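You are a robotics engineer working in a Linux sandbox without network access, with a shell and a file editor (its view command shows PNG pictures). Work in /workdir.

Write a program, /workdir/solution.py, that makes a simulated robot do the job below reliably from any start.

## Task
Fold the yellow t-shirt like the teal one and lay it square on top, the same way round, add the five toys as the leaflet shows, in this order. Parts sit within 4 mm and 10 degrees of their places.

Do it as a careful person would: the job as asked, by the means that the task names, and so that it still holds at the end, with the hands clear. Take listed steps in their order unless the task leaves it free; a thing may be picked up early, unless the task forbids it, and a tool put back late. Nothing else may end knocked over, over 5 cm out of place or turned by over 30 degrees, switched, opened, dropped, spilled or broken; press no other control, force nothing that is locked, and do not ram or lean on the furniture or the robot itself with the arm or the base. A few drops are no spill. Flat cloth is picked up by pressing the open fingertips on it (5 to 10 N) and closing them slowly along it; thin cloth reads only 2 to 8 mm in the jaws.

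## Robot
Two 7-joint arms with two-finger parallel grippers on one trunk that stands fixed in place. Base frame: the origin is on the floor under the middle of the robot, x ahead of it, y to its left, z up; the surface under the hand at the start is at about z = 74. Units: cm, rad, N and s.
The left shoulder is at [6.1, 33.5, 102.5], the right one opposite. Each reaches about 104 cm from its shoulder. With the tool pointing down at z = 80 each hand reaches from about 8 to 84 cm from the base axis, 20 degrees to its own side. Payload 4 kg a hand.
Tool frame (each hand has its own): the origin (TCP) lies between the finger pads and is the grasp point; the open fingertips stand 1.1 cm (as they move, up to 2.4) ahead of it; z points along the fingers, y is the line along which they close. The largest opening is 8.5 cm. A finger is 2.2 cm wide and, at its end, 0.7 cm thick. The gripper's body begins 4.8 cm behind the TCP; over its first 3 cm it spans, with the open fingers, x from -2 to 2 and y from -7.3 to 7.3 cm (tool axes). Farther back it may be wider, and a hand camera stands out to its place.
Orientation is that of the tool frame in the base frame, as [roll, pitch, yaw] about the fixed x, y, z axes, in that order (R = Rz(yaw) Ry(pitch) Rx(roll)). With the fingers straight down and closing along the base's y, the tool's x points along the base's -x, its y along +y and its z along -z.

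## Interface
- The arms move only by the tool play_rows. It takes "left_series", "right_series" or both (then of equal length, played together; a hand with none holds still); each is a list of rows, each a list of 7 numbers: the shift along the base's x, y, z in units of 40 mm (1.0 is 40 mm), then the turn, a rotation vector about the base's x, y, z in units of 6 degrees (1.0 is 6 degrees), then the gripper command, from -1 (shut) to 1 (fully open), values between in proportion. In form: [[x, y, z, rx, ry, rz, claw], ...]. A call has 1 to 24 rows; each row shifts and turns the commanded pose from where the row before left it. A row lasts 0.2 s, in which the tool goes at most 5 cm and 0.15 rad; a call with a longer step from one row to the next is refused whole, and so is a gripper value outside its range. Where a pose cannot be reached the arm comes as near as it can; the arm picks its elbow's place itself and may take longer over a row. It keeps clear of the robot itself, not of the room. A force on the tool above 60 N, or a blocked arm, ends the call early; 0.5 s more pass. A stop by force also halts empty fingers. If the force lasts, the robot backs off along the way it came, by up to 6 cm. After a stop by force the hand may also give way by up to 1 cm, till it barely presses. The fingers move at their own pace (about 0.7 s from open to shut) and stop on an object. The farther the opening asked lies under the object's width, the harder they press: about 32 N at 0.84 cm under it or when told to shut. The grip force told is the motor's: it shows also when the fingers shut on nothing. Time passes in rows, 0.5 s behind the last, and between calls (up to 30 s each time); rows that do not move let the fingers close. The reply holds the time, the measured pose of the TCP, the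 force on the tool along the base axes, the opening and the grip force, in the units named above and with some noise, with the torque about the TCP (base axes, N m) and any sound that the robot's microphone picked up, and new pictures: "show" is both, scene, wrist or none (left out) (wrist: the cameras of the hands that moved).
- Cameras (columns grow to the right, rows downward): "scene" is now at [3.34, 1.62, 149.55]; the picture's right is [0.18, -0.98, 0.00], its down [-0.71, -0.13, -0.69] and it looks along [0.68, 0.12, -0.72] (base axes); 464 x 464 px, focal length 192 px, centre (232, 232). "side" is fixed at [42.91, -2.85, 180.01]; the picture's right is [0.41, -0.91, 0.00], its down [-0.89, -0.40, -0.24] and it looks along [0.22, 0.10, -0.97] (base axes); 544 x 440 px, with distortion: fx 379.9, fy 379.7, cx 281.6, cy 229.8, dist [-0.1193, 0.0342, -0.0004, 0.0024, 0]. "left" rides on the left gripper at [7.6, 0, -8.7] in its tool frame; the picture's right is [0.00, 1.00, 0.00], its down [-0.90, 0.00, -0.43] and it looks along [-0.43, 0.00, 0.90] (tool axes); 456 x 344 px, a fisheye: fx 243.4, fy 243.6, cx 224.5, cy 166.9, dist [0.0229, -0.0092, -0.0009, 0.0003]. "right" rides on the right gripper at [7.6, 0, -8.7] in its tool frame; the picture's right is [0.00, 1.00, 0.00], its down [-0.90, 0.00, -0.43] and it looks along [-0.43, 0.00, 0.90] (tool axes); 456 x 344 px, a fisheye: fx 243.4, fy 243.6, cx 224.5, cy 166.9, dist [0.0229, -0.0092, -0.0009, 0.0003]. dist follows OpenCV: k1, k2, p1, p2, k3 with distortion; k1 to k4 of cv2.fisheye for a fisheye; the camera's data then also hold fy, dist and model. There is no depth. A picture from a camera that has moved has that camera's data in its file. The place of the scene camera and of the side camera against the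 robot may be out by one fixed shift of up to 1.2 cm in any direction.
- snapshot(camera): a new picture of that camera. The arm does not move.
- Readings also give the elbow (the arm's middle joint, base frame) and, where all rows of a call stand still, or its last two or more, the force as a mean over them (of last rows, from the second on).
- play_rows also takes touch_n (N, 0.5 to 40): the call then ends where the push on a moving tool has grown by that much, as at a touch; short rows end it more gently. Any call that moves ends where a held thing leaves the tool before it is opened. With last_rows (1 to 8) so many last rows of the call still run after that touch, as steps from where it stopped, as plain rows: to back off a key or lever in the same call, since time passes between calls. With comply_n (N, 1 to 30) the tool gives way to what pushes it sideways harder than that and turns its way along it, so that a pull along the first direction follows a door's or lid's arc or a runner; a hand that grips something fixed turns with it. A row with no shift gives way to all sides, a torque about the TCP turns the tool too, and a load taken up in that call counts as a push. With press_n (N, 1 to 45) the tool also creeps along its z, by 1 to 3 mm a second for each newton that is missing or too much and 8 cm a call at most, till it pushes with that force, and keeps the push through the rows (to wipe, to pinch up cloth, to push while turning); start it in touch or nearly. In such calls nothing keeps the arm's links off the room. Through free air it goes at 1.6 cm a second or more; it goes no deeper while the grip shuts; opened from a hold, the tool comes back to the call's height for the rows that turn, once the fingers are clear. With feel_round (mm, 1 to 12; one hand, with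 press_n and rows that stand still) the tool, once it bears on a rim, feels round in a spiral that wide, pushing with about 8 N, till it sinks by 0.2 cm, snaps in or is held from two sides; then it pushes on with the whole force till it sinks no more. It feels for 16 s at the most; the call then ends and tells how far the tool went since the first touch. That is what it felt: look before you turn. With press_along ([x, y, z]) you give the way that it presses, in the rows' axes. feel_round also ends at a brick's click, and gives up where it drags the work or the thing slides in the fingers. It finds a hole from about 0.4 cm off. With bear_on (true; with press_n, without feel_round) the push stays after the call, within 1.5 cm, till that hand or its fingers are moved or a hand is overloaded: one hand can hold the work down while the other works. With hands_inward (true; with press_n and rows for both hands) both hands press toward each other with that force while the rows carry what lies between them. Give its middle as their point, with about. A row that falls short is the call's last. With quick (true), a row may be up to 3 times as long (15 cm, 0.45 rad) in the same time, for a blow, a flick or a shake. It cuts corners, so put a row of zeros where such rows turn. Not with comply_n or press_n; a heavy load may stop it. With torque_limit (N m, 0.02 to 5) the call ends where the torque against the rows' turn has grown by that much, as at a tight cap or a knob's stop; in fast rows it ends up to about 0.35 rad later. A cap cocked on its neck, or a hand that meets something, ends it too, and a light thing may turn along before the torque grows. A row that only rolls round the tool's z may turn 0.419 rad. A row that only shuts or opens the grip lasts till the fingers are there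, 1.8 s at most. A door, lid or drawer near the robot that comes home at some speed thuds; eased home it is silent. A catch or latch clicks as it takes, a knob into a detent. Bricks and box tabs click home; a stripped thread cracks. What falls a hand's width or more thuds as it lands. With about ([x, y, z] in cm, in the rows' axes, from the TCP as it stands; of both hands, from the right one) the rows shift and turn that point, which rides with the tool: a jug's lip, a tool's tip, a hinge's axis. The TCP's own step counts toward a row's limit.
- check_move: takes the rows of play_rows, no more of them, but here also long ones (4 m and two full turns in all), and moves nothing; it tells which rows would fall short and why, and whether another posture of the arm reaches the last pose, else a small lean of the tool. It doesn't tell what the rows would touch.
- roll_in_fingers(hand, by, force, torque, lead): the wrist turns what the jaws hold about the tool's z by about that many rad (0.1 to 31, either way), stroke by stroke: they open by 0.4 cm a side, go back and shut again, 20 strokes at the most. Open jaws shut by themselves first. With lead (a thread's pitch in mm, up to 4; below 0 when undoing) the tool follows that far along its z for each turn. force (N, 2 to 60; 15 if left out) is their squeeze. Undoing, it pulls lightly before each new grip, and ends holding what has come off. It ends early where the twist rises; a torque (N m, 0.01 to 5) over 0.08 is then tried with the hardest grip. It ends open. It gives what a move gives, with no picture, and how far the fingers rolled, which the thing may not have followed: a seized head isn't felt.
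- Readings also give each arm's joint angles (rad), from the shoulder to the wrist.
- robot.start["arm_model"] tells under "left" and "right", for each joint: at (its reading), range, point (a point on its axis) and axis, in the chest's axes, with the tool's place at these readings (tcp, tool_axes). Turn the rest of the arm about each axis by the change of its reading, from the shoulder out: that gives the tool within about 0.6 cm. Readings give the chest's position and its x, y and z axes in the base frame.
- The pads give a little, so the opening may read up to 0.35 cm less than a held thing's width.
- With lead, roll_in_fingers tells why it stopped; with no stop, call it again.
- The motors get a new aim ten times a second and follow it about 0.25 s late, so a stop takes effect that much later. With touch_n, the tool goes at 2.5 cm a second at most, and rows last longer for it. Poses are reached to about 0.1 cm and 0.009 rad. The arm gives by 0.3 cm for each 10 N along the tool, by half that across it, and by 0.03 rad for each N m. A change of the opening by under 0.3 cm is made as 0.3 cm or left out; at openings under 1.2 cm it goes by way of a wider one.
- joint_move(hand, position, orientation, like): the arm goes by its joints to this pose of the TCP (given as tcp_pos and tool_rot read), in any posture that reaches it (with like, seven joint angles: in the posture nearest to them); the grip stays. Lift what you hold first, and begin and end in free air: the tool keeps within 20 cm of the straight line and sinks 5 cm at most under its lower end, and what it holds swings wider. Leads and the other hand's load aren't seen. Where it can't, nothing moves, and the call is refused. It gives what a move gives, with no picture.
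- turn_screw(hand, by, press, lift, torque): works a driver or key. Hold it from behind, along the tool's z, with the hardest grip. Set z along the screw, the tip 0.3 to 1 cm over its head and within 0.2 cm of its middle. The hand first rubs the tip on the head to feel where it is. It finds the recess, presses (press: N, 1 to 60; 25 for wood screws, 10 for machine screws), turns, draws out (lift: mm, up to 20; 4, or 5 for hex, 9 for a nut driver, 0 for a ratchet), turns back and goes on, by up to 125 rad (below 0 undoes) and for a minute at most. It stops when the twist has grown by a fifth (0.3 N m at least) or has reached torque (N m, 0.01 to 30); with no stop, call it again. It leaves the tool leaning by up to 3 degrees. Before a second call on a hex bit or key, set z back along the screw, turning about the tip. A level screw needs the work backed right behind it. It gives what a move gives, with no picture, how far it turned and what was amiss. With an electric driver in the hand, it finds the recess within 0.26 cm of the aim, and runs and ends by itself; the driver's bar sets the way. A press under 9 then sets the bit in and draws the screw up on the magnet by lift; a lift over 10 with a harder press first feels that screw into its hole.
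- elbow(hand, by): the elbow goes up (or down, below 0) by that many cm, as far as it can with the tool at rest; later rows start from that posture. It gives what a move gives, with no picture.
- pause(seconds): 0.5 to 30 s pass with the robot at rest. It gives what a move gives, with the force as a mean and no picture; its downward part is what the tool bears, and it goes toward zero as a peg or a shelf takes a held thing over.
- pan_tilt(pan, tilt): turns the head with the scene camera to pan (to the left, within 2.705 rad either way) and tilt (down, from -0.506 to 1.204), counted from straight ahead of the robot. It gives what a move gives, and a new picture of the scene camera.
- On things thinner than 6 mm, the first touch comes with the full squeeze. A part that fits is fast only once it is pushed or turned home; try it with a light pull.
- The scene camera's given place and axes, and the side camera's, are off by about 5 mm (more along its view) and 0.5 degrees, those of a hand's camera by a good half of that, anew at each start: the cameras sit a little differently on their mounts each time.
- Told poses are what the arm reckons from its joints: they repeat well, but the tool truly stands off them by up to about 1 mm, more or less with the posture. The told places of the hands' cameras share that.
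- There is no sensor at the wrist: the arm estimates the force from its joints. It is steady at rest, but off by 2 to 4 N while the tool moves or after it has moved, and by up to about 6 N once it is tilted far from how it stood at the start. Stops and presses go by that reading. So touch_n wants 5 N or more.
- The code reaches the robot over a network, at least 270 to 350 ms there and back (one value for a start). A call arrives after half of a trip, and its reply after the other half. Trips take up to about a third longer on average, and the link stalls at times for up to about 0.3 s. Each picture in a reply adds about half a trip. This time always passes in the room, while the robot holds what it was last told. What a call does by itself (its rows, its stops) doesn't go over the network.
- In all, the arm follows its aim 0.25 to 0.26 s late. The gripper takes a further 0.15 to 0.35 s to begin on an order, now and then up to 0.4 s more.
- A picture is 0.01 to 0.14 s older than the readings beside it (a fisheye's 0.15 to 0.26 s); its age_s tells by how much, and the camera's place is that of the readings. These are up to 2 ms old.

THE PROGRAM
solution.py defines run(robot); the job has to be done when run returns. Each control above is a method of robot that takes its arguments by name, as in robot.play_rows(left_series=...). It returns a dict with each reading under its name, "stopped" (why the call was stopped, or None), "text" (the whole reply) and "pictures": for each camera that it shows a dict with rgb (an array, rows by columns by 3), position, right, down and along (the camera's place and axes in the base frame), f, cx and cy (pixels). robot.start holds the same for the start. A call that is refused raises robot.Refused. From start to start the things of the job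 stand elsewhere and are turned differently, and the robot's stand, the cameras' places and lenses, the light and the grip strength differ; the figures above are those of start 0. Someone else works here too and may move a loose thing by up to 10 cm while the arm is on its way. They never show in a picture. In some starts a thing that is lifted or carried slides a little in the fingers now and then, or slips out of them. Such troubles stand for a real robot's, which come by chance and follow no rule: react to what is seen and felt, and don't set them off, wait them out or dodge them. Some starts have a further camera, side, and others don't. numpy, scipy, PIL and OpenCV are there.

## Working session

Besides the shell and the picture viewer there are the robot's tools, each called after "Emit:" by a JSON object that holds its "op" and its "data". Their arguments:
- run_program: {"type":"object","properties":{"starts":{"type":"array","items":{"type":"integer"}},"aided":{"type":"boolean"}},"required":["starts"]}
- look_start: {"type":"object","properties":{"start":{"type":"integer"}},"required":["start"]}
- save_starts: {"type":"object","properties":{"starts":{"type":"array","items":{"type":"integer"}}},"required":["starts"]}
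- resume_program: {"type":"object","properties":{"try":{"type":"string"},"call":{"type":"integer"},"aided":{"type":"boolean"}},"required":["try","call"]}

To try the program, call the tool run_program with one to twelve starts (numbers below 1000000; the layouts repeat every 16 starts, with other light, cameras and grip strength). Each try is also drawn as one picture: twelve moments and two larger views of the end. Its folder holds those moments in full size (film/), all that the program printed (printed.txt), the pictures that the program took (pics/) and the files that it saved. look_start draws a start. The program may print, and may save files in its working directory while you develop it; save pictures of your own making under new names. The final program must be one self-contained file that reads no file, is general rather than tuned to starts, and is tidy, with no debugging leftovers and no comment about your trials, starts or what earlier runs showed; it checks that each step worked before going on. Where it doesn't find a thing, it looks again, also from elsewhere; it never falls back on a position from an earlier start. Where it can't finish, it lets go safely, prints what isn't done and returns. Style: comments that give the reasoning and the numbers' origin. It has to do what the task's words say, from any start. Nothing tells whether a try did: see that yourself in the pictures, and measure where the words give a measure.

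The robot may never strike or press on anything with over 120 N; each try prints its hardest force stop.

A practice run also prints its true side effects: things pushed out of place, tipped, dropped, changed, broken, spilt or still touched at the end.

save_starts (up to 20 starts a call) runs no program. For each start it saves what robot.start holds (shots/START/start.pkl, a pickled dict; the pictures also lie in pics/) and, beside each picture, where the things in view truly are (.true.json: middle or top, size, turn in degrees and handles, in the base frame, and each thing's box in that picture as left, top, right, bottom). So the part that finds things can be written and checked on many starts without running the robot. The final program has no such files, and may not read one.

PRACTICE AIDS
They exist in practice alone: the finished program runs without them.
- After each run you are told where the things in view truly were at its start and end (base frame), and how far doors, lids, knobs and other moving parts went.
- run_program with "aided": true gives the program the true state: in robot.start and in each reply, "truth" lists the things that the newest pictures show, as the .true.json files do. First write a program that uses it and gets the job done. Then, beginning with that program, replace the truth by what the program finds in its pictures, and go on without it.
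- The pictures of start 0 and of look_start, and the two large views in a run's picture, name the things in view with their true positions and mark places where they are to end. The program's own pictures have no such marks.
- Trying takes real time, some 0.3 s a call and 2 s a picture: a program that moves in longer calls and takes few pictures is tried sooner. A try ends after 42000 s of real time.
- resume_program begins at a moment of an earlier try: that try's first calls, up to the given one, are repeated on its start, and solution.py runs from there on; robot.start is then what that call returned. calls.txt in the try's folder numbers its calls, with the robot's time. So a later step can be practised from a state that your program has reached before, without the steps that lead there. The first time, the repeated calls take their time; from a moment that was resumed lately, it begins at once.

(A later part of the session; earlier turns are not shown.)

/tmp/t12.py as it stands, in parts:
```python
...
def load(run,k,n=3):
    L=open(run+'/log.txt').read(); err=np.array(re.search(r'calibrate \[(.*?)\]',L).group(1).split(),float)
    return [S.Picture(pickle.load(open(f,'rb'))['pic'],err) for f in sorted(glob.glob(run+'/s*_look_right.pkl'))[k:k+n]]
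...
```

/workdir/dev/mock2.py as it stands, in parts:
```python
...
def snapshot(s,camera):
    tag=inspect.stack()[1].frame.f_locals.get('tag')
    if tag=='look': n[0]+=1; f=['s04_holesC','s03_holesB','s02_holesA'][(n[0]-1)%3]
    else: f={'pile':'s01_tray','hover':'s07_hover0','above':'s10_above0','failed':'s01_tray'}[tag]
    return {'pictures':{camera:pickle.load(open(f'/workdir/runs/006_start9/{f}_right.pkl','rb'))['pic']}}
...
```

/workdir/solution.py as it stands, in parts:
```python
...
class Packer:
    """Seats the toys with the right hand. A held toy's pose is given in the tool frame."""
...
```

```bash
cd /workdir; cat dev/src/d_seetoys.py; cat dev/src/z_dev.py; cat dev/x_ids.py dev/x_toys.py; cat dev/mock.py dev/mock2.py; cat dev/build.py; cat dev/tl.sh
```

```text
# ---------------------------------------------------------------- seeing the toys and their holes

Pose = namedtuple('Pose', 'foot axis')      # the middle of a toy's foot, and the direction from there to its top
CAP = 1.4
CIRCLE = np.array([[np.cos(a), np.sin(a), 0] for a in np.radians(np.arange(0, 360, 10))])


class Toy(namedtuple('Toy', 'name width top_width height body cap hole')):
    """A round toy: its sizes, the colours of its body and its cap, and where along the block its hole is."""

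    def middle(self, pose):
        return pose.foot + pose.axis * self.height / 2

    def rings(self, pose, heights):
        """Circles round the toy at these heights over its foot."""
        radii = np.interp(heights, [0, self.height], [self.width, self.top_width]) / 2
        circle = CIRCLE @ upright_to(pose.axis).T
        return np.array([pose.foot + h * pose.axis + r * circle for h, r in zip(heights, radii)])

    def distance(self, pose, points):
        """From its surface; under 0 inside it."""
        along = (points - self.middle(pose)) @ pose.axis
        across = np.linalg.norm(points - self.middle(pose) - along[..., None] * pose.axis, axis=-1)
        return np.maximum(across - self.width / 2, np.abs(along) - self.height / 2)


# In the leaflet's order. Its view from above has them in a row along the block, and each hole fits only its toy.
TOYS = [Toy('bubble bottle', 3.2, 3.2, 9.2, 'blue', 'white', -11.2),
        Toy('kaleidoscope', 2.9, 2.9, 10.5, 'purple', 'yellow', -5.6),
        Toy('dough tub', 4.0, 4.0, 6.6, 'yellow', 'red', 0.0),
        Toy('chalk', 2.5, 2.2, 9.0, 'green', 'green', 5.6),
        Toy('bead tube', 3.5, 3.5, 7.8, 'orange', 'white', 11.2)]
# The block's frame has its origin under the middle hole.
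BLOCK = mirrored([(-14.1, 2.9), (14.1, 2.9)])
BLOCK_TOP, HOLE_FLOOR, HOLE_PLAY = 2.9, 0.4, 0.1
BLOCK_FROM_PILE = (0.1, -15.4)
SHIRTS_TOP = 6.4


def upright_to(axis):
    """An orientation whose z is the axis and whose y is level."""
    return turned('z', np.degrees(np.arctan2(axis[1], axis[0]))) @ turned('y', np.degrees(np.arccos(np.clip(axis[2], -1, 1))))


def maximise(score, steps):
    """The best sum of multiples of the steps, by a simplex search from zero."""
    simplex = np.vstack([np.zeros(len(steps)), np.eye(len(steps))]) - 0.25
    result = optimize.minimize(lambda x: -score(x @ steps), simplex[0], method='Nelder-Mead',
                               options={'initial_simplex': simplex, 'xatol': 0.03, 'fatol': np.inf})
    return result.x @ steps


def find_block(picture, near):
    """The block's frame by its white top, good to a few mm."""
    plan = Plan(near, (-27, 27), (-15, 15), BLOCK_TOP, 0.25)
    return plan.fit(plan.evidence([picture], ['white'], ['pink', 'table']), BLOCK, range(-15, 16, 3))[0]


def fit_holes(picture, block, toys, free):
    """The block's frame by the rims of these toys' holes, and their contrast (0.4 to 0.8 where they fit).

    free tells how many of u, v, yaw and height are fitted.
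    """
    grey = picture.rgb.mean(axis=2)
    top = np.median(sample(grey, picture.project([block(toy.hole, 0, BLOCK_TOP) + CIRCLE * 2.5 for toy in toys])))
    # Squared, the step from the white top to a hole's grey wall outweighs that from the wall to its dark floor.
    white = np.float32(np.minimum(grey / (top + 0.01), 1.2)) ** 2

    def placed(change):
        frame = Frame(block(*change[:2]), block.yaw + change[2])
        frame.origin[2] += change[3]
        return frame

    def contrast(change, image):
        rims = picture.project([placed(change)(toy.hole, 0, BLOCK_TOP) + CIRCLE * (toy.width / 2 + HOLE_PLAY) for toy in toys])
        outward = unit(rims - rims.mean(axis=1, keepdims=True))
        return np.mean(sample(image, rims + outward) - sample(image, rims - outward))

    change = np.zeros(4)
    for blur in (4, 2, 0.5):
        image = cv2.GaussianBlur(white, (0, 0), blur)
        change += maximise(lambda more: contrast(change + more, image), np.diag([0.2, 0.2, 1.0, 0.4])[:free])
    return placed(change), contrast(change, white)


def camera_error(pictures, blocks):
    """A hand camera's error of place turns with the hand and the block does not: views from three sides part the two."""
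    unknowns = np.vstack([np.hstack([picture.axes, np.eye(3)[:, :2]]) for picture in pictures])
    seen = np.concatenate([block.origin - TABLE * UP for block in blocks])
    return np.linalg.lstsq(unknowns, seen, rcond=None)[0][:3]


class Sighting:
    """What some pictures say about the pose of one toy, by the colours inside and around its outline."""

    def __init__(self, toy, pictures):
        self.toy, self.views = toy, []
        for picture in pictures:
            body, cap = picture.colour(toy.body), picture.colour(toy.cap)
            # Black is print, or a finger that hides what is behind it: it counts neither way.
            lit = np.max([np.clip((picture.hsv[..., 2] - 0.2) / 0.08, 0, 1), body, cap], axis=0)
            self.views.append((picture, body, cap, lit))

    def tally(self, pose):
        """For the body, the cap and a margin round both: the pixels of the toy's colour there, and all that count."""
        rings = self.toy.rings(pose, [0, self.toy.height - CAP, self.toy.height])
        total = np.zeros((3, 2))
        for picture, body, cap, lit in self.views:
            pixels = picture.project(rings)
            low = np.clip(np.int32(pixels.min(axis=(0, 1))) - 5, 0, None)
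            high = np.clip(np.int32(pixels.max(axis=(0, 1))) + 6, 0, lit.shape[::-1])
            if (high > low).all():
                window = np.s_[low[1]:high[1], low[0]:high[0]]
                lower, upper = (hull_mask(part - low, lit[window].shape) for part in (pixels[:2], pixels[1:]))
                whole = np.maximum(lower, upper)
                # Whichever of the two is on the camera's side hides the other.
                top = upper if (picture.position - rings[1, 0]) @ pose.axis > 0 else whole - lower
                parts = (whole - top, body), (top, cap), (cv2.dilate(whole, np.ones((9, 9))) - whole, body)
                total += [[np.vdot(part, colour[window]), np.vdot(part, lit[window])] for part, colour in parts]
        return total.T

    def cover(self, pose):
        """Pixels of the right colour inside the outline, less those of a wrong one."""
        right, counted = self.tally(pose)
        return np.sum(2 * right[:2] - counted[:2])

    def likeness(self, pose):
        """From 0.6 to 0.9 where the toy is; under 0.5 where only its body's or only its cap's colour shows."""
        right, counted = self.tally(pose)
        return right / (counted + 30) @ [0.5, 0.5, -1]

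    def fit(self, pose, shifts, turns=()):
        """The best pose near this one, free to shift along and to turn about the given axes."""
        def nudged(change):
            axis = Rotation.from_rotvec(change[3:]).apply(pose.axis)
            return Pose(self.toy.middle(pose) + change[:3] - axis * self.toy.height / 2, axis)

        steps = [[*(0.7 * shift), 0, 0, 0] for shift in shifts] + [[0, 0, 0, *(0.15 * turn)] for turn in turns]
        return nudged(maximise(lambda change: self.cover(nudged(change)), np.array(steps)))

    def fit_freely(self, pose):
        """The best pose near this one. What stands or lies on the table is then fitted as such, which is more exact."""
        pose = self.fit(pose, np.eye(3), upright_to(pose.axis).T[:2])
        middle = self.toy.middle(pose)
        if pose.axis[2] > 0.96 and pose.foot[2] < TABLE + 1.5:
            return self.fit(Pose(np.append(middle[:2], TABLE), UP), np.eye(3)[:2])
        if abs(pose.axis[2]) < 0.2 and middle[2] < TABLE + self.toy.width / 2 + 1:
            axis = unit(pose.axis * [1, 1, 0])
            foot = np.append(middle[:2], TABLE + self.toy.width / 2) - axis * self.toy.height / 2
            return self.fit(Pose(foot, axis), np.eye(3)[:2], [UP])
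        return pose

    def search(self):
        """Tries the toy standing and lying, on table, block and shirts, at each small patch of one of its colours."""
        guesses = []
        for picture, body, cap, _ in self.views:
            for colour, along in ((body, (self.toy.height - CAP) / 2), (cap, self.toy.height - CAP / 2)):
                _, _, stats, centres = cv2.connectedComponentsWithStats(np.uint8(colour > 0.5))
                sizes = stats[:, cv2.CC_STAT_AREA]
                for pixel, level in product(centres[(sizes > 40) & (sizes < 3000)], TABLE + np.array([0, BLOCK_TOP, SHIRTS_TOP])):
                    guesses.append(Pose(picture.meet(pixel, level + along) - along * UP, UP))
                    lying = picture.meet(pixel, level + self.toy.width / 2)
                    guesses += [Pose(lying - along * axis, axis) for axis in CIRCLE[::3]]
        poses = [self.fit_freely(guess) for guess in sorted(guesses, key=self.likeness)[-6:]]
        resting = [pose for pose in poses if -1 < self.toy.rings(pose, [0, self.toy.height])[..., 2].min() - TABLE < 8]
        return max((pose for pose in resting if self.likeness(pose) > 0.5), key=self.likeness, default=None)


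def is_seated(toy, block, pictures):
    """Do body and cap both show where the part of a seated toy over the block must be?"""
    stub = toy._replace(height=toy.height + HOLE_FLOOR - BLOCK_TOP)
    right, counted = Sighting(stub, pictures).tally(Pose(block(toy.hole, 0, BLOCK_TOP), UP))
    body, cap, _ = right / (counted + 30)
    if cap > 0.45 or body > 0.1: log('  seated', toy.name, right / (counted + 30))  # DEV
    return body > 0.15 and cap > 0.5        # print and glare take up to two thirds of the little that shows of the body


def hull_mask(pixels, shape):
    hull = cv2.convexHull(np.int32(pixels.reshape(-1, 2) * 16))
    return np.float32(cv2.fillConvexPoly(np.zeros(shape, np.uint8), hull, 255, cv2.LINE_AA, shift=4)) / 255
import pickle, time  # DEV
_T0 = time.time(); _N = [0]; TRUTH = {}  # DEV
def log(*a):  # DEV
    with open('log.txt', 'a') as f: print(*[np.round(x, 2) if isinstance(x, (float, np.ndarray, np.floating)) else x for x in a], file=f)  # DEV
def keep(reply, camera, tag):  # DEV
    _N[0] += 1; TRUTH.update({t['name']: t for t in reply.get('truth') or []})  # DEV
    pickle.dump({'pic': reply['pictures'][camera], 'truth': reply.get('truth'), 'reply': {k: ({a: b for a, b in v.items() if a not in ('pictures', 'truth')} if k == 'now' else v) for k, v in reply.items() if k != 'pictures'}}, open(f's{_N[0]:03d}_{tag}_{camera}.pkl', 'wb'))  # DEV
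def info(arms, tag):  # DEV
    L = arms.now; log(tag, f"t={L['t']} real={time.time() - _T0:.0f}", *[x for h in HANDS for x in (h[0], np.round(arms.at(h), 1), L[h + '_opening'], L[h + '_grip_force'])])  # DEV
def truth(name, tag=''):  # DEV
    if name in TRUTH: log('   TRUTH', tag, name, {k: v for k, v in TRUTH[name].items() if k not in ('name', 'box', 'corners', 'size')})  # DEV
def joints(L, series):  # DEV
    with open('joints.txt', 'a') as f: print(L['t'], len(list(series.values())[0]), *[x for h in HANDS if h + '_series' in series for x in (h[0], np.round(L[h + '_tcp_pos'], 1).tolist(), np.round(L[h + '_joint angles'], 2).tolist(), np.round(L[h + '_elbow']).tolist(), L[h + '_ft_force'])], L['stopped'] or '', file=f)  # DEV
def sabotage(*a): return False  # DEV
IDS = {(77.9, 41.2): 0, (68.3, 42.2): 1, (70.1, 43.5): 2, (67.3, 39.9): 3, (65.6, 42.5): 4, (72.8, 36.1): 5, (72.9, 40.0): 6, (67.6, 33.2): 7, (66.7, 29.1): 8, (73.8, 36.0): 9, (65.6, 34.9): 10, (75.4, 28.4): 11, (56.4, 43.8): 12, (59.9, 46.6): 13, (58.8, 33.3): 14, (64.4, 29.7): 15}
def layout(robot):
    TRUTH.update({t['name']: t for t in robot.start['truth']})
    c = np.array(TRUTH['yellow t-shirt']['centre'][:2]); return IDS[min(IDS, key=lambda k: np.linalg.norm(c - k))]
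T5 = [t.name for t in TOYS]
PLAN = {4: dict.fromkeys(T5, 'topple'), 5: dict.fromkeys(T5, 'topple'), 6: dict.fromkeys(T5, 'topple'), 9: dict.fromkeys(T5, 'topple'), 8: dict.fromkeys(T5, 'topple'),
        12: {'bubble bottle': 'miss', 'kaleidoscope': 'miss', 'dough tub': 'miss', 'chalk': 'miss', 'bead tube': 'far'}}
TODO = {}; RNG = [None]
def sabotage(self, toy, held, hole):
    kind = TODO.pop(toy.name, None); arms = self.arms
    if kind: log('  SABOTAGE', kind)
    if kind == 'topple':    # lay it down at a random free place and turn
        rng = RNG[0]; carried = toy.rings(held, [0, 3, 6])[:, ::3]; start = over(self.here(), 20)
        for _ in range(400):
            yaw = rng.uniform(-180, 180); axis = np.array([np.cos(np.radians(yaw)), np.sin(np.radians(yaw)), 0])
            foot = self.block(rng.uniform(-12, 14), rng.uniform(-22, -8), toy.width / 2 + 1) - axis * toy.height / 2
            stand = self.upright_at(held, foot, yaw + 180)
            turn = Rotation.from_rotvec(np.cross(UP, axis) * np.radians(42)).as_matrix() @ stand.turn
            goal = Goal(foot - turn @ held.foot, turn, None)
            lying = toy.rings(Pose(foot, axis), [0, 3, 6, toy.height]).reshape(-1, 3)
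            if self.block.local(lying)[:, 1].max() > -4.5 or self.block.local(lying)[:, 1].min() < -26 or self.block.local(lying)[:, 0].min() < -15: continue
            if min([o.distance(p, lying).min() for o, p in self.poses.items() if o != toy and p is not None]) < 1: continue
            if self.crowding(toy, goal._replace(gap=toy.width + 3), carried) < 0.5 and self.can(start, over(goal, 20), goal, over(goal)): break
        else: log('  no place'); return False
        self.go(start, over(goal, 20)); self.lower(goal.at[2] - 1.5); self.set_gap(toy.width + 3); self.go(over(self.here())); arms.robot.pause(seconds=3)
        return True
    if kind == 'miss': hole.at[:2] += RNG[0].permutation([0.4, -0.2])
    if kind == 'far': hole.at[:2] += [0, -1.2]
    return False
def run(robot):
    arms = Arms(robot); k = layout(robot); TODO.update(PLAN.get(k, {})); RNG[0] = np.random.default_rng(k)
    try:
        shirt, pile = locate(arms)
        pile = look_at_pile(arms, pile)
        Packer(arms, pile).run()
        print('DONE'); info(arms, 'DONE')
    except Failed as e:
        print('FAILED', e); info(arms, 'failed'); arms.picture('scene', 'failed')
import sys,pickle,glob,os,numpy as np,inspect
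from scipy.spatial.transform import Rotation as R
sys.path.insert(0,'/workdir'); os.makedirs('/tmp/mock',exist_ok=True); os.chdir('/tmp/mock'); os.system('rm -f log.txt')
import solution
class M:
    class Refused(Exception): pass
    def __init__(s):
        s.start=pickle.load(open('/workdir/shots/9/start.pkl','rb')); s.st={k:v for k,v in s.start.items() if k!='pictures'}
        s.start['truth']=pickle.load(open('/workdir/runs/006_start9/s01_tray_right.pkl','rb'))['truth']
    def joint_move(s,hand,position,orientation,like=None): s.st[hand+'_tcp_pos']=position; s.st[hand+'_tool_rot']=orientation; return dict(s.st)
    def check_move(s,**k):
        assert all(len(v)<=24 for v in k.values()),[len(v) for v in k.values()]
        return {'text':'every row is in reach'}
    def play_rows(s,show=None,**k):
        for h in ('left','right'):
            for r in k.get(h+'_series',[]):
                r=np.array(r); assert np.linalg.norm(r[:3])*4<=5 and np.radians(np.linalg.norm(r[3:6])*6)<=0.15,r
                s.st[h+'_tcp_pos']=list(s.st[h+'_tcp_pos']+r[:3]*4); s.st[h+'_tool_rot']=list((R.from_rotvec(np.radians(r[3:6]*6))*R.from_euler('xyz',s.st[h+'_tool_rot'])).as_euler('xyz')); s.st[h+'_opening']=max(0.6,(r[6]+1)*4.26)
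        s.st['t']+=0.8+0.2*len(k.get('left_series',k.get('right_series')))
        return dict(s.st)
    def snapshot(s,camera):
        tag=inspect.stack()[1].frame.f_locals.get('tag')
        f={'flip':'005_start9/s03_flip_left','tuck':'005_start9/s07_tuck_left','pile':'006_start9/s01_tray_right','end':'005_start9/s12_end_right'}.get(tag)
        p=pickle.load(open(f'/workdir/runs/{f}.pkl','rb'))['pic'] if f else dict(s.start['pictures'][camera])
        if tag=='hover': p['rgb']=p['rgb']*0
        return {'pictures':{camera:p}}
solution.run(M()); print(open('log.txt').read())
import sys,pickle,glob,os,numpy as np,inspect
from scipy.spatial.transform import Rotation as R
sys.path.insert(0,'/workdir'); os.makedirs('/tmp/mock',exist_ok=True); os.chdir('/tmp/mock'); os.system('rm -f log.txt')
import solution as S
src=open('/workdir/dev/mock.py').read(); exec(src[src.index('class M'):src.index('    def snapshot')])
n=[0]
def snapshot(s,camera):
    tag=inspect.stack()[1].frame.f_locals.get('tag')
    if tag=='look': n[0]+=1; f=['s04_holesC','s03_holesB','s02_holesA'][(n[0]-1)%3]
    else: f={'pile':'s01_tray','hover':'s07_hover0','above':'s10_above0','failed':'s01_tray'}[tag]
    return {'pictures':{camera:pickle.load(open(f'/workdir/runs/006_start9/{f}_right.pkl','rb'))['pic']}}
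M.snapshot=snapshot
S.Packer.holds=lambda s,t: True
old=S.Packer.survey
def survey(s):
    old(s)
    if n[0]>7:
        t=S.TOYS[0]; s.poses[t]=S.Pose(np.array([55,-45,75.6]),S.unit(np.array([1.,1,0]))); S.Packer.look_closely=lambda s,t: s.poses[t]
    if n[0]>10: raise S.Failed('enough')
S.Packer.survey=survey
S.layout=lambda r:0
S.run(M()); print(open('log.txt').read())
import sys, glob, re
# build.py final|dev out [extra files]
mode, out = sys.argv[1], sys.argv[2]
text = ''.join(open(f).read() for f in sorted(glob.glob('/workdir/dev/src/*.py')) + sys.argv[3:])
lines = []
for l in text.split('\n'):
    if mode == 'final':
        if l.endswith('# DEV'): continue
        l = l.replace('#FINAL ', '')
        l = re.sub(r"(\.picture\([^,()]+), f?'[^']*'\)", r'\1)', l)
    elif '#FINAL' in l: continue
    lines.append(l)
open(out, 'w').write('\n'.join(lines))
#!/bin/bash
# tl.sh RUN_DIR : compact toy log
grep -v "^  pose\|seated\|^block\|^locate\|^pile\|  aim" $1/log.txt | awk '/TRUTH/{ if (prev ~ /^  close|^  way/) print; prev=$0; next} {print; prev=$0}' | sed -E "s/ l \[[^]]*\] [0-9.]+ [0-9.]+ r/ r/; s/real=[0-9]+//; s/stopped stopped in row ([0-9]+) \(right hand\): the force on the tool changed.*/touch/; s/'centre': //; s/'foot_top_z': //" | grep -v "^  touch" | cut -c1-${2:-170}
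```

```bash
cd /workdir; cat dev/src/b_seecloth.py dev/src/c_fold.py
```

```text
# ---------------------------------------------------------------- seeing the shirts

# The flat yellow shirt from the middle of its hem: hem corner, armpit, sleeve's two corners, shoulder, neck.
SHIRT = mirrored([(0, 16.65), (26, 16.65), (24.8, 20.3), (34, 26), (40.5, 14), (43.6, 7), (45, 5.5), (43.7, 4), (43.3, 0)])
NECK = 43.3
# The teal shirt from its middle: fold, shoulder, neck. Its top lies 2.5 over the table.
PILE = mirrored([(-10.8, 8.2), (-10, 8.9), (8.6, 9.0), (9.7, 7), (10.8, 5.3), (9.9, 3.8), (9.5, 0)])
PILE_TOP = 2.5
TRAY = mirrored([(-14.6, 15.8), (14.6, 15.8)])
TRAY_HEIGHT = 3.6
WORKSPACE = Frame((0, 0)), (25, 115), (-65, 85)


def find_flat_shirt(pictures, near=None):
    """The frame of the flat shirt (origin: middle of the hem, u to the neck) and how much of it is seen to fit."""
    middle = np.array([NECK / 2, 0])
    if near is None:
        plan = Plan(*WORKSPACE, 0.3, 1.0)
    else:
        plan = Plan(near, (-14, 60), (-40, 40), 0.3, 0.4)
    frame, fit = plan.fit(plan.evidence(pictures, ['yellow'], ['table']), SHIRT - middle, range(-32, 33, 4))
    return Frame(frame(*-middle), frame.yaw), fit


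def find_pile(pictures, near=None):
    """The frame of the teal shirt (origin: its middle, u to the neck) and how much of it is seen to fit."""
    if near is None:
        plan = Plan(*WORKSPACE, PILE_TOP - 0.5, 1.0)
    else:
        plan = Plan(near, (-26, 26), (-24, 24), PILE_TOP - 0.5, 0.25)
    pile, fit = plan.fit(plan.evidence(pictures, ['teal'], ['pink', 'table']), PILE, range(-32, 33, 4))
    if near is not None:
        # The soft outline tells the turn to 2 degrees only; where the tray agrees, its straight walls tell it better.
        plan = Plan(pile, (-22, 22), (-26, 20), TRAY_HEIGHT, 0.25)
        tray, _ = plan.fit(plan.evidence(pictures, ['pink', 'white', 'teal'], ['table']), TRAY, range(-4, 5, 2))
        if abs(tray.yaw - pile.yaw) < 4:
            pile = Frame(pile.origin, tray.yaw)
    return pile, fit


class Outline:
    """The outline of the yellow shirt, front up and neck along u, as seen at the height h in a piece of a frame."""

    def __init__(self, picture, frame, u_range, v_range, h):
        plan = Plan(frame, u_range, v_range, h, 0.2)
        mask = largest_patch(plan.of(picture, picture.colour('yellow')) > 0.5)
        self.area = mask.sum() * plan.cell ** 2
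        if self.area < 200:         # half of the finished packet
            raise Failed('the yellow shirt is not where it was laid')
        self.front_up = (mask & (plan.of(picture, picture.colour('green')) > 0.5)).sum() * plan.cell ** 2 > 5
        rows, columns = mask.any(axis=1), mask.any(axis=0)
        self.u, self.v = plan.u[rows], plan.v[columns]
        self.right = plan.v[mask.argmax(axis=1)][rows]
        self.left = plan.v[::-1][mask[:, ::-1].argmax(axis=1)][rows]
        self.near = plan.u[mask.argmax(axis=0)][columns]
        self.far = plan.u[::-1][mask[::-1].argmax(axis=0)][columns]
        self.neck = self.find_neck()

    def find_neck(self):
        """The middle of the neck: where the far edge has the shape of the collar with its two points."""
        across = np.linspace(-6.6, 6.6, 67)
        collar = np.interp(np.abs(across), SHIRT[8::-1, 1][:5], SHIRT[8::-1, 0][:5]) - NECK

        def match(v):
            rest = np.interp(v + across, self.v, self.far, left=-50, right=-50) - collar
            slope, level = np.polyfit(across, rest, 1)
            return np.std(rest - slope * across) + 0.1 * abs(slope) + 0.05 * (self.far.max() - level), level, v

        return np.array(min(map(match, self.v))[1:])

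    def side(self, edge, u_from, u_to):
        """A straight line v(u) through a stretch of the left or right edge."""
        part = (self.u > u_from) & (self.u < u_to)
        if part.sum() < 10:
            raise Failed('the yellow shirt is crumpled')
        return np.poly1d(np.polyfit(self.u[part], edge[part], 1))


def cloth_points(picture):
    """Points of the table, one per square cm, that lie at least 2 cm inside the yellow shirt."""
    plan = Plan(*WORKSPACE, 0.5, 1.0)
    return plan.points[ndimage.binary_erosion(largest_patch(plan.of(picture, picture.colour('yellow')) > 0.5), iterations=2)]


def has_moved(points, pictures):
    """Does bare table show where the shirt was?"""
    bare = sum(sample(p.colour('table'), p.project(points)) for p in pictures) > 0.5
    log('  bare', int(bare.sum()), 'of', len(points))  # DEV
    return bare.sum() > 15


# ---------------------------------------------------------------- folding

# The shirt lies on its front but must end front up. Three lifts with both hands do that:
#   flip:  take it by its right side and lay it over to the left; it comes to lie front up on its own left flap;
#   tuck:  take it on the other fold line, let that flap hang and lay the shirt down on it;
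#   drape: take the strip by its middle, so that it hangs folded, and lay it on the pile.

FOLD_LINE = 8.9         # from the shirt's middle; the fold comes out 0.7 inside the pinch
ONE_SHEET, TWO_SHEETS, FOUR_SHEETS = 0.12, 0.26, 0.55      # least readings of the jaws; one sheet reads 0.19
TRIES = 4
V = dict(heading=15, lean=48, gap=4.0, hgap=4.7, hin=3, T=42.5, du=1.8, su=32.5, fu=3.3, inset=(5.0, 4.5), lean3=42, gap3=5.5, press=10, x=46.5, fw=0.5, up=-0.3, wide=0, mid=21.3, again=0, n=0, close=8, end=-9.0, fgap=4.5, troll=0, side=0.2)  # DEV
Grip = namedtuple('Grip', 'goal gap least aside')       # aside: the shift to fresh cloth if it reads under least


def pinch(arms, grips, seen):
    """Pinches the cloth with a Grip per hand. False, with open hands above it, if it had moved or was not caught."""
    def above(h):
        return {hand: Goal(grip.goal.at + h * UP, grip.goal.turn, grip.gap) for hand, grip in grips.items()}

    def pressed(gaps, rows):
        # Rows that only change the grip wait for the fingers; a trace of a shift keeps them to their 0.2 s.
        arms.attempt({**{hand: Goal(arms.at(hand) - 0.06 * UP, None, gap) for hand, gap in gaps.items()}, 'rows': rows},
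                     {**{hand: Goal(arms.at(hand) - 0.04 * UP) for hand in gaps}, 'rows': 2},
                     press_n=V['press'], press_along=[0, 0, -1])

    def lift(hands):
        # The press has left the commanded pose under the true one, so this comes out short.
        arms.attempt({hand: Goal(arms.at(hand) + 2.5 * UP) for hand in hands}, step=0.7)

    # One hand after the other: where the right arm has to pass under the left one, the left must be there first.
    for hand in HANDS:
        arms.move({hand: above(10)[hand]})
    arms.move(above(4))
    if has_moved(seen, [arms.picture(hand, 'hover') for hand in HANDS]):
        arms.move(above(10))
        return False
    arms.move(above(0.5), step=2)
    wide = {hand: grip.gap for hand, grip in grips.items()}
    pressed(wide, 1)
    pressed(dict.fromkeys(HANDS, 0), V['close'])
    info(arms, 'shut')  # DEV
    # A pinch that missed a sheet would pull the sheets apart. Opening on the table spreads its ridge again.
    thin = {hand: grip.gap for hand, grip in grips.items() if arms.opening(hand) < grip.least}
    V['n'] += 1  # DEV
    if V['n'] == V['again']: thin = {'right': grips['right'].gap}  # DEV
    if thin:
        pressed(thin, 5)
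        lift(thin)
        arms.move(*({hand: Goal(above(h)[hand].at + grips[hand].aside, None, thin[hand] + 0.5) for hand in thin} for h in (2.5, 0.5)), step=2)
        pressed({hand: None for hand in thin}, 1)
        pressed(dict.fromkeys(thin, 0), V['close'])
        info(arms, 'shut')  # DEV
    caught = min(map(arms.opening, HANDS)) >= ONE_SHEET
    if not caught:
        pressed(wide, 5)
    lift(HANDS)
    if not caught:
        arms.move(above(10), step=2)
    return caught


def let_go(arms, way, gap=3.0):
    """Opens a little and draws the fingers off along the cloth, which spreads the pinched ridge again."""
    ends = {hand: arms.at(hand) for hand in HANDS}
    info(arms, 'laid')  # DEV
    arms.move({**{hand: Goal(gap=gap) for hand in HANDS}, 'rows': 2},
              {**{hand: Goal(ends[hand] + way) for hand in HANDS}, 'rows': 3},
              {hand: Goal(ends[hand] + way + 7 * UP) for hand in HANDS})


def survey(arms, bench, middle, tag):
    """A picture from the left hand, 42 cm over a point of the bench, with the right hand out of its view."""
    arms.move({'right': Goal(bench(2, -16, 20), tool(70, 50))})
    arms.move({'left': arms.viewpoint('left', bench(*middle), 42)})
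    picture = arms.picture('left', tag)
    truth('yellow t-shirt', tag)  # DEV
    return picture


def flip(arms, shirt, bench):
    for _ in range(TRIES):
        picture = survey(arms, bench, bench.local(shirt(21, 0))[:2], 'flat')
        shirt, fit = find_flat_shirt([picture], shirt)
        log('flat', shirt.origin, shirt.yaw, fit)  # DEV
        if fit < 0.6:
            continue
        # Sleeve and hem corner, each far enough inside for both open fingertips to land on cloth.
        sleeve, hem = shirt(33, -22.3), shirt(V['fu'], -15.3)
        grips = {'left': Grip(Goal(sleeve, tool(shirt.yaw, least_lean('left', sleeve, shirt.yaw, 20))), 4.0, ONE_SHEET, shirt.axes @ [-1.5, 0.5, 0]),
                 'right': Grip(Goal(hem, tool(shirt.yaw + 90, 50)), V['fgap'], TWO_SHEETS, shirt.axes @ [0.3, 0.8, 0])}
        if pinch(arms, grips, cloth_points(picture)):
            break
    else:
        raise Failed('the flat shirt could not be picked up')

    sleeve, hem = arms.at('left'), arms.at('right')
    sleeve_u, hem_u = shirt.local(sleeve)[0] + V['su'] - 33, shirt.local(hem)[0]

    def both(v, h, sleeve_v, sleeve_h, lean, right):
        sleeve = bench(sleeve_u, sleeve_v, sleeve_h)
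        return {'left': Goal(sleeve, tool(bench.yaw, least_lean('left', sleeve, bench.yaw, lean))),
                'right': Goal(bench(hem_u, v, h), tool(bench.yaw + right, 55))}

    w = V['fw']  # DEV
    arms.move({'left': Goal(sleeve + [0, -3, 8]), 'right': Goal(hem + [0, -2, 4])}, both(-9.8, 22 + w, -9.8, 29 + w, 40, 80), step=2.5)
    info(arms, 'apex'); log('force', arms.now['left_ft_force'], arms.now['right_ft_force'])  # DEV
    end = both(19.6 + w, 1.5, 26.1 + w, 5, 20, 75)
    # The left hand rolls over with the sleeve; kept upright, it would leave the sleeve's end curled.
    end['left'] = end['left']._replace(turn=turned('x', -40) @ tool(0, least_lean('left', end['left'].at + [0, 20, -8], 0, 25)))
    arms.move(both(0.6, 20 + w, 0.6, 27 + w, 40, 80), both(16.6 + w, 5, 17.6 + w, 11, 30, 75), end, step=2.5)
    let_go(arms, bench.axes @ [0, 2.5, 0.5])


def tuck_legs(line, length, heading):
    """The way of both hands from the pinch to the lay. line: origin at the collar hand's end, u along the fold."""
    legs = []
    w, z = V['wide'], V['up']  # DEV
    COLLAR = [(-1.5, 9), (-6, 18 + z), (-17.6 - w, 19 + z), (-20 - w, 15 + z), (-12, 10.5), (-5, 5.5), (0, 1.5)]
    HEM = [(-2.5, 6), (-9, 13 + z), (-22.5 - w, 15.5 + z), (-22 - w, 13 + z), (-12.5, 9), (-6, 4.5), (0, 1.5)]
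    HEM[-1] = (-(V['hgap'] - 4) / 2, 1.5)  # DEV
    for (v, h), (hem_v, hem_h) in zip(COLLAR, HEM):
        collar = line(0, v, h)
        span = np.sqrt(length ** 2 - (v - hem_v) ** 2 - (h - hem_h) ** 2)
        legs.append({'left': Goal(collar, tool(line.yaw, least_lean('left', collar, line.yaw, 20))),
                     'right': Goal(line(-span, hem_v, hem_h), tool(line.yaw + heading, V['lean']))})
    if V['troll']: g = legs[-1]['left']; legs[-1]['left'] = Goal(g.at + [0, 0.5, 0.7], turned('x', -V['troll']) @ tool(0, least_lean('left', g.at + [0, 15, -4], 0, 25)))  # DEV
    return legs


def tuck(arms, bench):
    for _ in range(TRIES):
        picture = survey(arms, bench, (19, 10), 'flip')
        shape = Outline(picture, bench, (-10, 52), (-10, 42), 0.7)
        neck_u, neck_v = shape.neck
        # The shirt may lie askew, so at the hem the fold line goes by the side seam, unless that is curled in.
        fold = neck_v + FOLD_LINE
        hem_v = np.clip(shape.side(shape.left, 13, 21)(17) - (SHIRT[0, 1] - FOLD_LINE), fold - 0.5, fold + 3)
        hem_u = np.interp(hem_v, shape.v, shape.near)
        log('flipped', shape.front_up, shape.neck, hem_u, hem_v - fold, shape.side(shape.right, 3, 36)([2, 38]))  # DEV
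        if not shape.front_up or not 35 < neck_u - hem_u < 47:
            raise Failed('the shirt did not come to lie front up')
        collar, hem = bench(neck_u - 2.3, fold), bench(hem_u + V['hin'], hem_v)
        # Pulled taut, the fold comes out straight. It is laid level with the first fold, or the strip would be skew.
        slack = np.clip(V['T'] - (neck_u - hem_u), 0, 5)
        first = shape.side(shape.right, 3, 36)
        ends = np.interp(first(2) + 2, shape.v, shape.near), np.interp(first(38) + 2, shape.v, shape.far)
        collar_u = np.clip(np.mean(ends) + V['T'] / 2 - V['du'], neck_u - 4.3, neck_u + 0.7)
        line = Frame(bench(collar_u, fold - 2.5), bench.yaw + np.degrees((fold - hem_v) / 38))
        log('shift', collar_u - neck_u + 2.3, line.yaw)  # DEV
        for heading in range(V['heading'], 76, 10):
            places = {'left': Goal(collar, tool(bench.yaw, least_lean('left', collar, bench.yaw, 20))),
                      'right': Goal(hem, tool(bench.yaw + heading, V['lean']))}
            legs = tuck_legs(line, np.linalg.norm(collar - hem) + slack, heading)
            if arms.can({hand: goal._replace(at=goal.at + 10 * UP) for hand, goal in places.items()}, places, *legs[1:4], legs[-1]):
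                break
        log('heading', heading, 'slack', slack)  # DEV
        grips = {'left': Grip(places['left'], V['gap'], ONE_SHEET, bench.axes @ [-1.5, 0, 0]),
                 'right': Grip(places['right'], V['hgap'], TWO_SHEETS, bench.axes @ [2.5, 0, 0])}
        if pinch(arms, grips, cloth_points(picture)):
            break
    else:
        raise Failed('the half-folded shirt could not be picked up')
    legs = tuck_legs(line, np.linalg.norm(arms.at('left') - arms.at('right')) + slack, heading)
    arms.move(*legs[:3], step=2.5)
    log('force', arms.now['left_ft_force'], arms.now['right_ft_force'])  # DEV
    info(arms, 'apex2')  # DEV
    arms.move(*legs[3:], step=2)
    let_go(arms, bench.axes @ [0, 3, 0.5])


def look_at_pile(arms, pile):
    for shift in ((0, 0), (-4, 4), (4, -4)):
        arms.swing('right', arms.viewpoint('right', pile(*shift, PILE_TOP), 34, heading=20, lean=28))
        arms.move({'right': Goal(gap=OPEN), 'rows': 2})
        found, fit = find_pile([arms.picture('right', 'pile')], pile)
        log('pile', found.origin, found.yaw, fit); truth('folded teal t-shirt')  # DEV
        if fit > 0.55:
            return found
    raise Failed('the teal shirt is not to be seen')


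def drape(arms, bench, pile):
    for _ in range(TRIES):
        picture = survey(arms, bench, (19, 7), 'tuck')
        shape = Outline(picture, bench, (-10, 52), (-12, 36), 0.9)
        neck_u, neck_v = shape.neck
        left, right = (shape.side(edge, neck_u - 33, neck_u - 5) for edge in (shape.left, shape.right))
        middle = (left + right) / 2
        strip = Frame(bench(neck_u - V['mid'], middle(neck_u - V['mid'])), bench.yaw + np.degrees(np.arctan(middle[1])))
        half = (left - right)(neck_u - V['mid']) / 2
        v_left, v_right = half - V['inset'][0], V['inset'][1] - half
        log('strip', shape.front_up, shape.neck, 'off', neck_v - middle(neck_u), 'yaw', strip.yaw, 'width', np.interp(neck_u - np.array([39, 33, 27, 22, 16, 10, 4]), shape.u, shape.left - shape.right))  # DEV
        pile = look_at_pile(arms, pile)
        grips = {}
        for hand, v, inward in (('left', v_left, -90), ('right', v_right, 90)):
            turn = tool(strip.yaw + inward, least_lean(hand, strip(0, v), strip.yaw + inward, V['lean3']))
            grips[hand] = Grip(Goal(strip(0, v), turn), V['gap3'], FOUR_SHEETS, strip.axes @ [0, -1.0 * np.sign(inward), 0])
        if pinch(arms, grips, cloth_points(picture)):
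            break
    else:
        raise Failed('the folded strip could not be picked up by all its layers')
    v_left, v_right = (strip.local(arms.at(hand))[1] for hand in HANDS)
    place = Frame(pile(0, V['side']), pile.yaw)

    def both(frame, u, h, pitch):
        turn = frame.axes @ turned('y', -pitch)
        return {'left': Goal(frame(u, v_left, h), turn @ tool(-90, V['lean3'])), 'right': Goal(frame(u, v_right, h), turn @ tool(90, V['lean3']))}

    arms.move(both(strip, 0, 28, 45), step=2.5)
    info(arms, 'hang')  # DEV
    arms.move(both(place, 12, 28, 45), step=2.5)
    arms.picture('scene', 'over')  # DEV
    # Pitched fingers lay the fold down level, but near the robot the elbow cannot bend enough for that.
    for pitch in range(40, -20, -5):
        if all(wrist_distance(hand, goal.at, goal.turn) > WRIST_NEAREST for hand, goal in both(place, -13, 7, pitch).items()):
            break
    legs = both(place, 11, 24, 45), both(place, -2.8, 9, pitch), both(place, V['end'], 4.6, pitch)
    log('pitch', pitch)  # DEV
    arms.move(*legs, step=2)
    let_go(arms, pile.axes @ [-3.5, 0, 2.4], gap=3.5)
    return pile


def locate(arms):
    """Where the shirt and the pile roughly are; brings both arms into the postures that they work in."""
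    pictures = [Picture(arms.robot.start['pictures'][camera]) for camera in ('scene', *HANDS)]
    # Both wrists start near the end of their last joint's range, turned the other way round.
    arms.swing('left', Goal(np.array([60, 32, 103.0]), tool(0, 25)))
    arms.swing('right', Goal(np.array([48, -12, 102.0]), tool(20, 30)))
    for left, right in (((70, 38), (58, -8)), ((55, 50), (55, -28)), ((80, 25), (62, 5)), (None, None)):
        (shirt, shirt_fit), (pile, pile_fit) = find_flat_shirt(pictures), find_pile(pictures)
        log('locate', shirt.origin, shirt.yaw, shirt_fit, pile.origin, pile.yaw, pile_fit)  # DEV
        if shirt_fit > 0.7 and pile_fit > 0.45:
            return shirt, pile
        if left is None:
            raise Failed('the two shirts are not to be seen')
        arms.move({hand: arms.viewpoint(hand, np.array([*at, TABLE]), 45) for hand, at in zip(HANDS, (left, right))})
        pictures = [arms.picture(camera, 'search') for camera in ('scene', *HANDS)]


def fold(arms):
    shirt, pile = locate(arms)
    pile = look_at_pile(arms, pile)
    bench = Frame((max(pile.origin[0] - 17, V['x']), pile.origin[1] + 21.5))
    log('bench', bench.origin)  # DEV
    flip(arms, shirt, bench)
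    tuck(arms, bench)
    return drape(arms, bench, pile)
```

```bash
cd /workdir; python3 - <<'E'
s=open('dev/mock.py').read()
if 'def pause' not in s:
    s=s.replace("    def snapshot(s,camera):","    def pause(s,seconds): return dict(s.st)\n    def snapshot(s,camera):")
open('dev/mock.py','w').write(s)
s=open('dev/mock2.py').read()
s=s.replace("'above':'s10_above0'","'above':'s10_above0','held':'s10_above0'")
s=s.replace("    return {'pictures':{camera:pickle.load(open(f'/workdir/runs/006_start9/{f}_right.pkl','rb'))['pic']}}","    p=pickle.load(open(f'/workdir/runs/006_start9/{f}_right.pkl','rb'))['pic']; LAST[0]=p\n    return {'pictures':{camera:p}}")
s=s.replace("n=[0]\n","n=[0]; LAST=[None]\nop=S.Packer.picture\ndef pic(s,tag):\n    p=op(s,tag); p.position=np.array(LAST[0]['position'],float); return p\nS.Packer.picture=pic\n")
open('dev/mock2.py','w').write(s)
E
python3 dev/build.py dev solution.py dev/x_ids.py dev/x_toys.py; time python3 dev/mock2.py 2>&1 | cut -c1-200 | tail -60
```

```text
FAILED enough
locate [51.35 36.   74.  ] 0.0 0.92 [59.6  -7.56 74.  ] 3.5 0.55
pile [60.4  -7.01 74.  ] 0.26 0.7
calibrate [-0.03 -0.28  0.05] [0.8  0.72 0.82] [ 60.19 -22.82  74.    60.21 -22.83  74.01  60.21 -22.78  73.98] [0.06, 0.05, 0.06]
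block [ 60.49 -22.75  74.  ] 0.03 0.81
  pose bubble bottle [ 50.38 -30.26  78.6 ] [0. 0. 1.] 0.67
  pose kaleidoscope [ 59.54 -33.36  79.25] [0. 0. 1.] 0.77
  pose dough tub [ 65.33 -41.52  77.3 ] [0. 0. 1.] 0.75
  pose chalk [ 72.64 -37.88  78.5 ] [0. 0. 1.] 0.76
  pose bead tube [ 79.72 -43.66  77.9 ] [0. 0. 1.] 0.66
  close bubble bottle [ 50.48 -30.27  78.6 ] [0. 0. 1.] 0.73
  grasp [ 50.48 -30.27  81.7 ] [180. -15.   0.] 0.0
  grip t=33.6 real=5 l [ 55.1  29.1 101.6] 8.5 0.1 r [ 50.5 -30.3  81.7] 2.7 0.1
  body end 0.0 2.7 [ 50.48 -30.27  81.7 ]
  way 0.05 [ 50.48 -30.27  82.7 ] [ 49.49 -29.76  82.7 ] [ 49.49 -29.76  86.5 ] [ 49.29 -22.76  86.5 ]
  body end 0.0 2.7 [ 49.49 -29.76  86.5 ]
  in 0.00 t=39.4 real=6 l [ 55.1  29.1 101.6] 8.5 0.1 r [ 49.3 -22.8  81.9] 2.7 0.1
block [ 60.49 -22.75  74.  ] 0.07 0.82
  pose bubble bottle [ 50.38 -30.26  78.6 ] [0. 0. 1.] 0.67
  pose kaleidoscope [ 59.54 -33.36  79.25] [0. 0. 1.] 0.77
  pose dough tub [ 65.33 -41.52  77.3 ] [0. 0. 1.] 0.75
  pose chalk [ 72.64 -37.88  78.5 ] [0. 0. 1.] 0.76
  pose bead tube [ 79.72 -43.66  77.9 ] [0. 0. 1.] 0.66
  grasp [ 58.73 -41.27  76.87] [180.  12.  45.] 0.39
  grip t=63.0 real=11 l [ 55.1  29.1 101.6] 8.5 0.1 r [ 58.7 -41.3  76.9] 2.7 0.1
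  stand 0.09 0.02 [ 58.73 -41.27  80.87] [ 57.87 -41.86  80.87] [ 57.87 -41.86  80.27] [180.   -78.    60.07]
  stood t=68.8 real=11 l [ 55.1  29.1 101.6] 8.5 0.1 r [ 57.9 -41.9  78.3] 2.7 0.1
block [ 60.48 -22.75  74.  ] 0.04 0.82
  pose bubble bottle [ 50.38 -30.26  78.6 ] [0. 0. 1.] 0.67
  pose kaleidoscope [ 59.54 -33.36  79.25] [0. 0. 1.] 0.77
  pose dough tub [ 65.33 -41.52  77.3 ] [0. 0. 1.] 0.75
  pose chalk [ 72.64 -37.88  78.5 ] [0. 0. 1.] 0.76
  pose bead tube [ 79.72 -43.66  77.9 ] [0. 0. 1.] 0.66
failed t=81.2 real=16 l [ 55.1  29.1 101.6] 8.5 0.1 r [ 55.5 -22.8  91.9] 8.5 0.1

real	0m17.004s
user	0m17.350s
sys	0m0.398s
```

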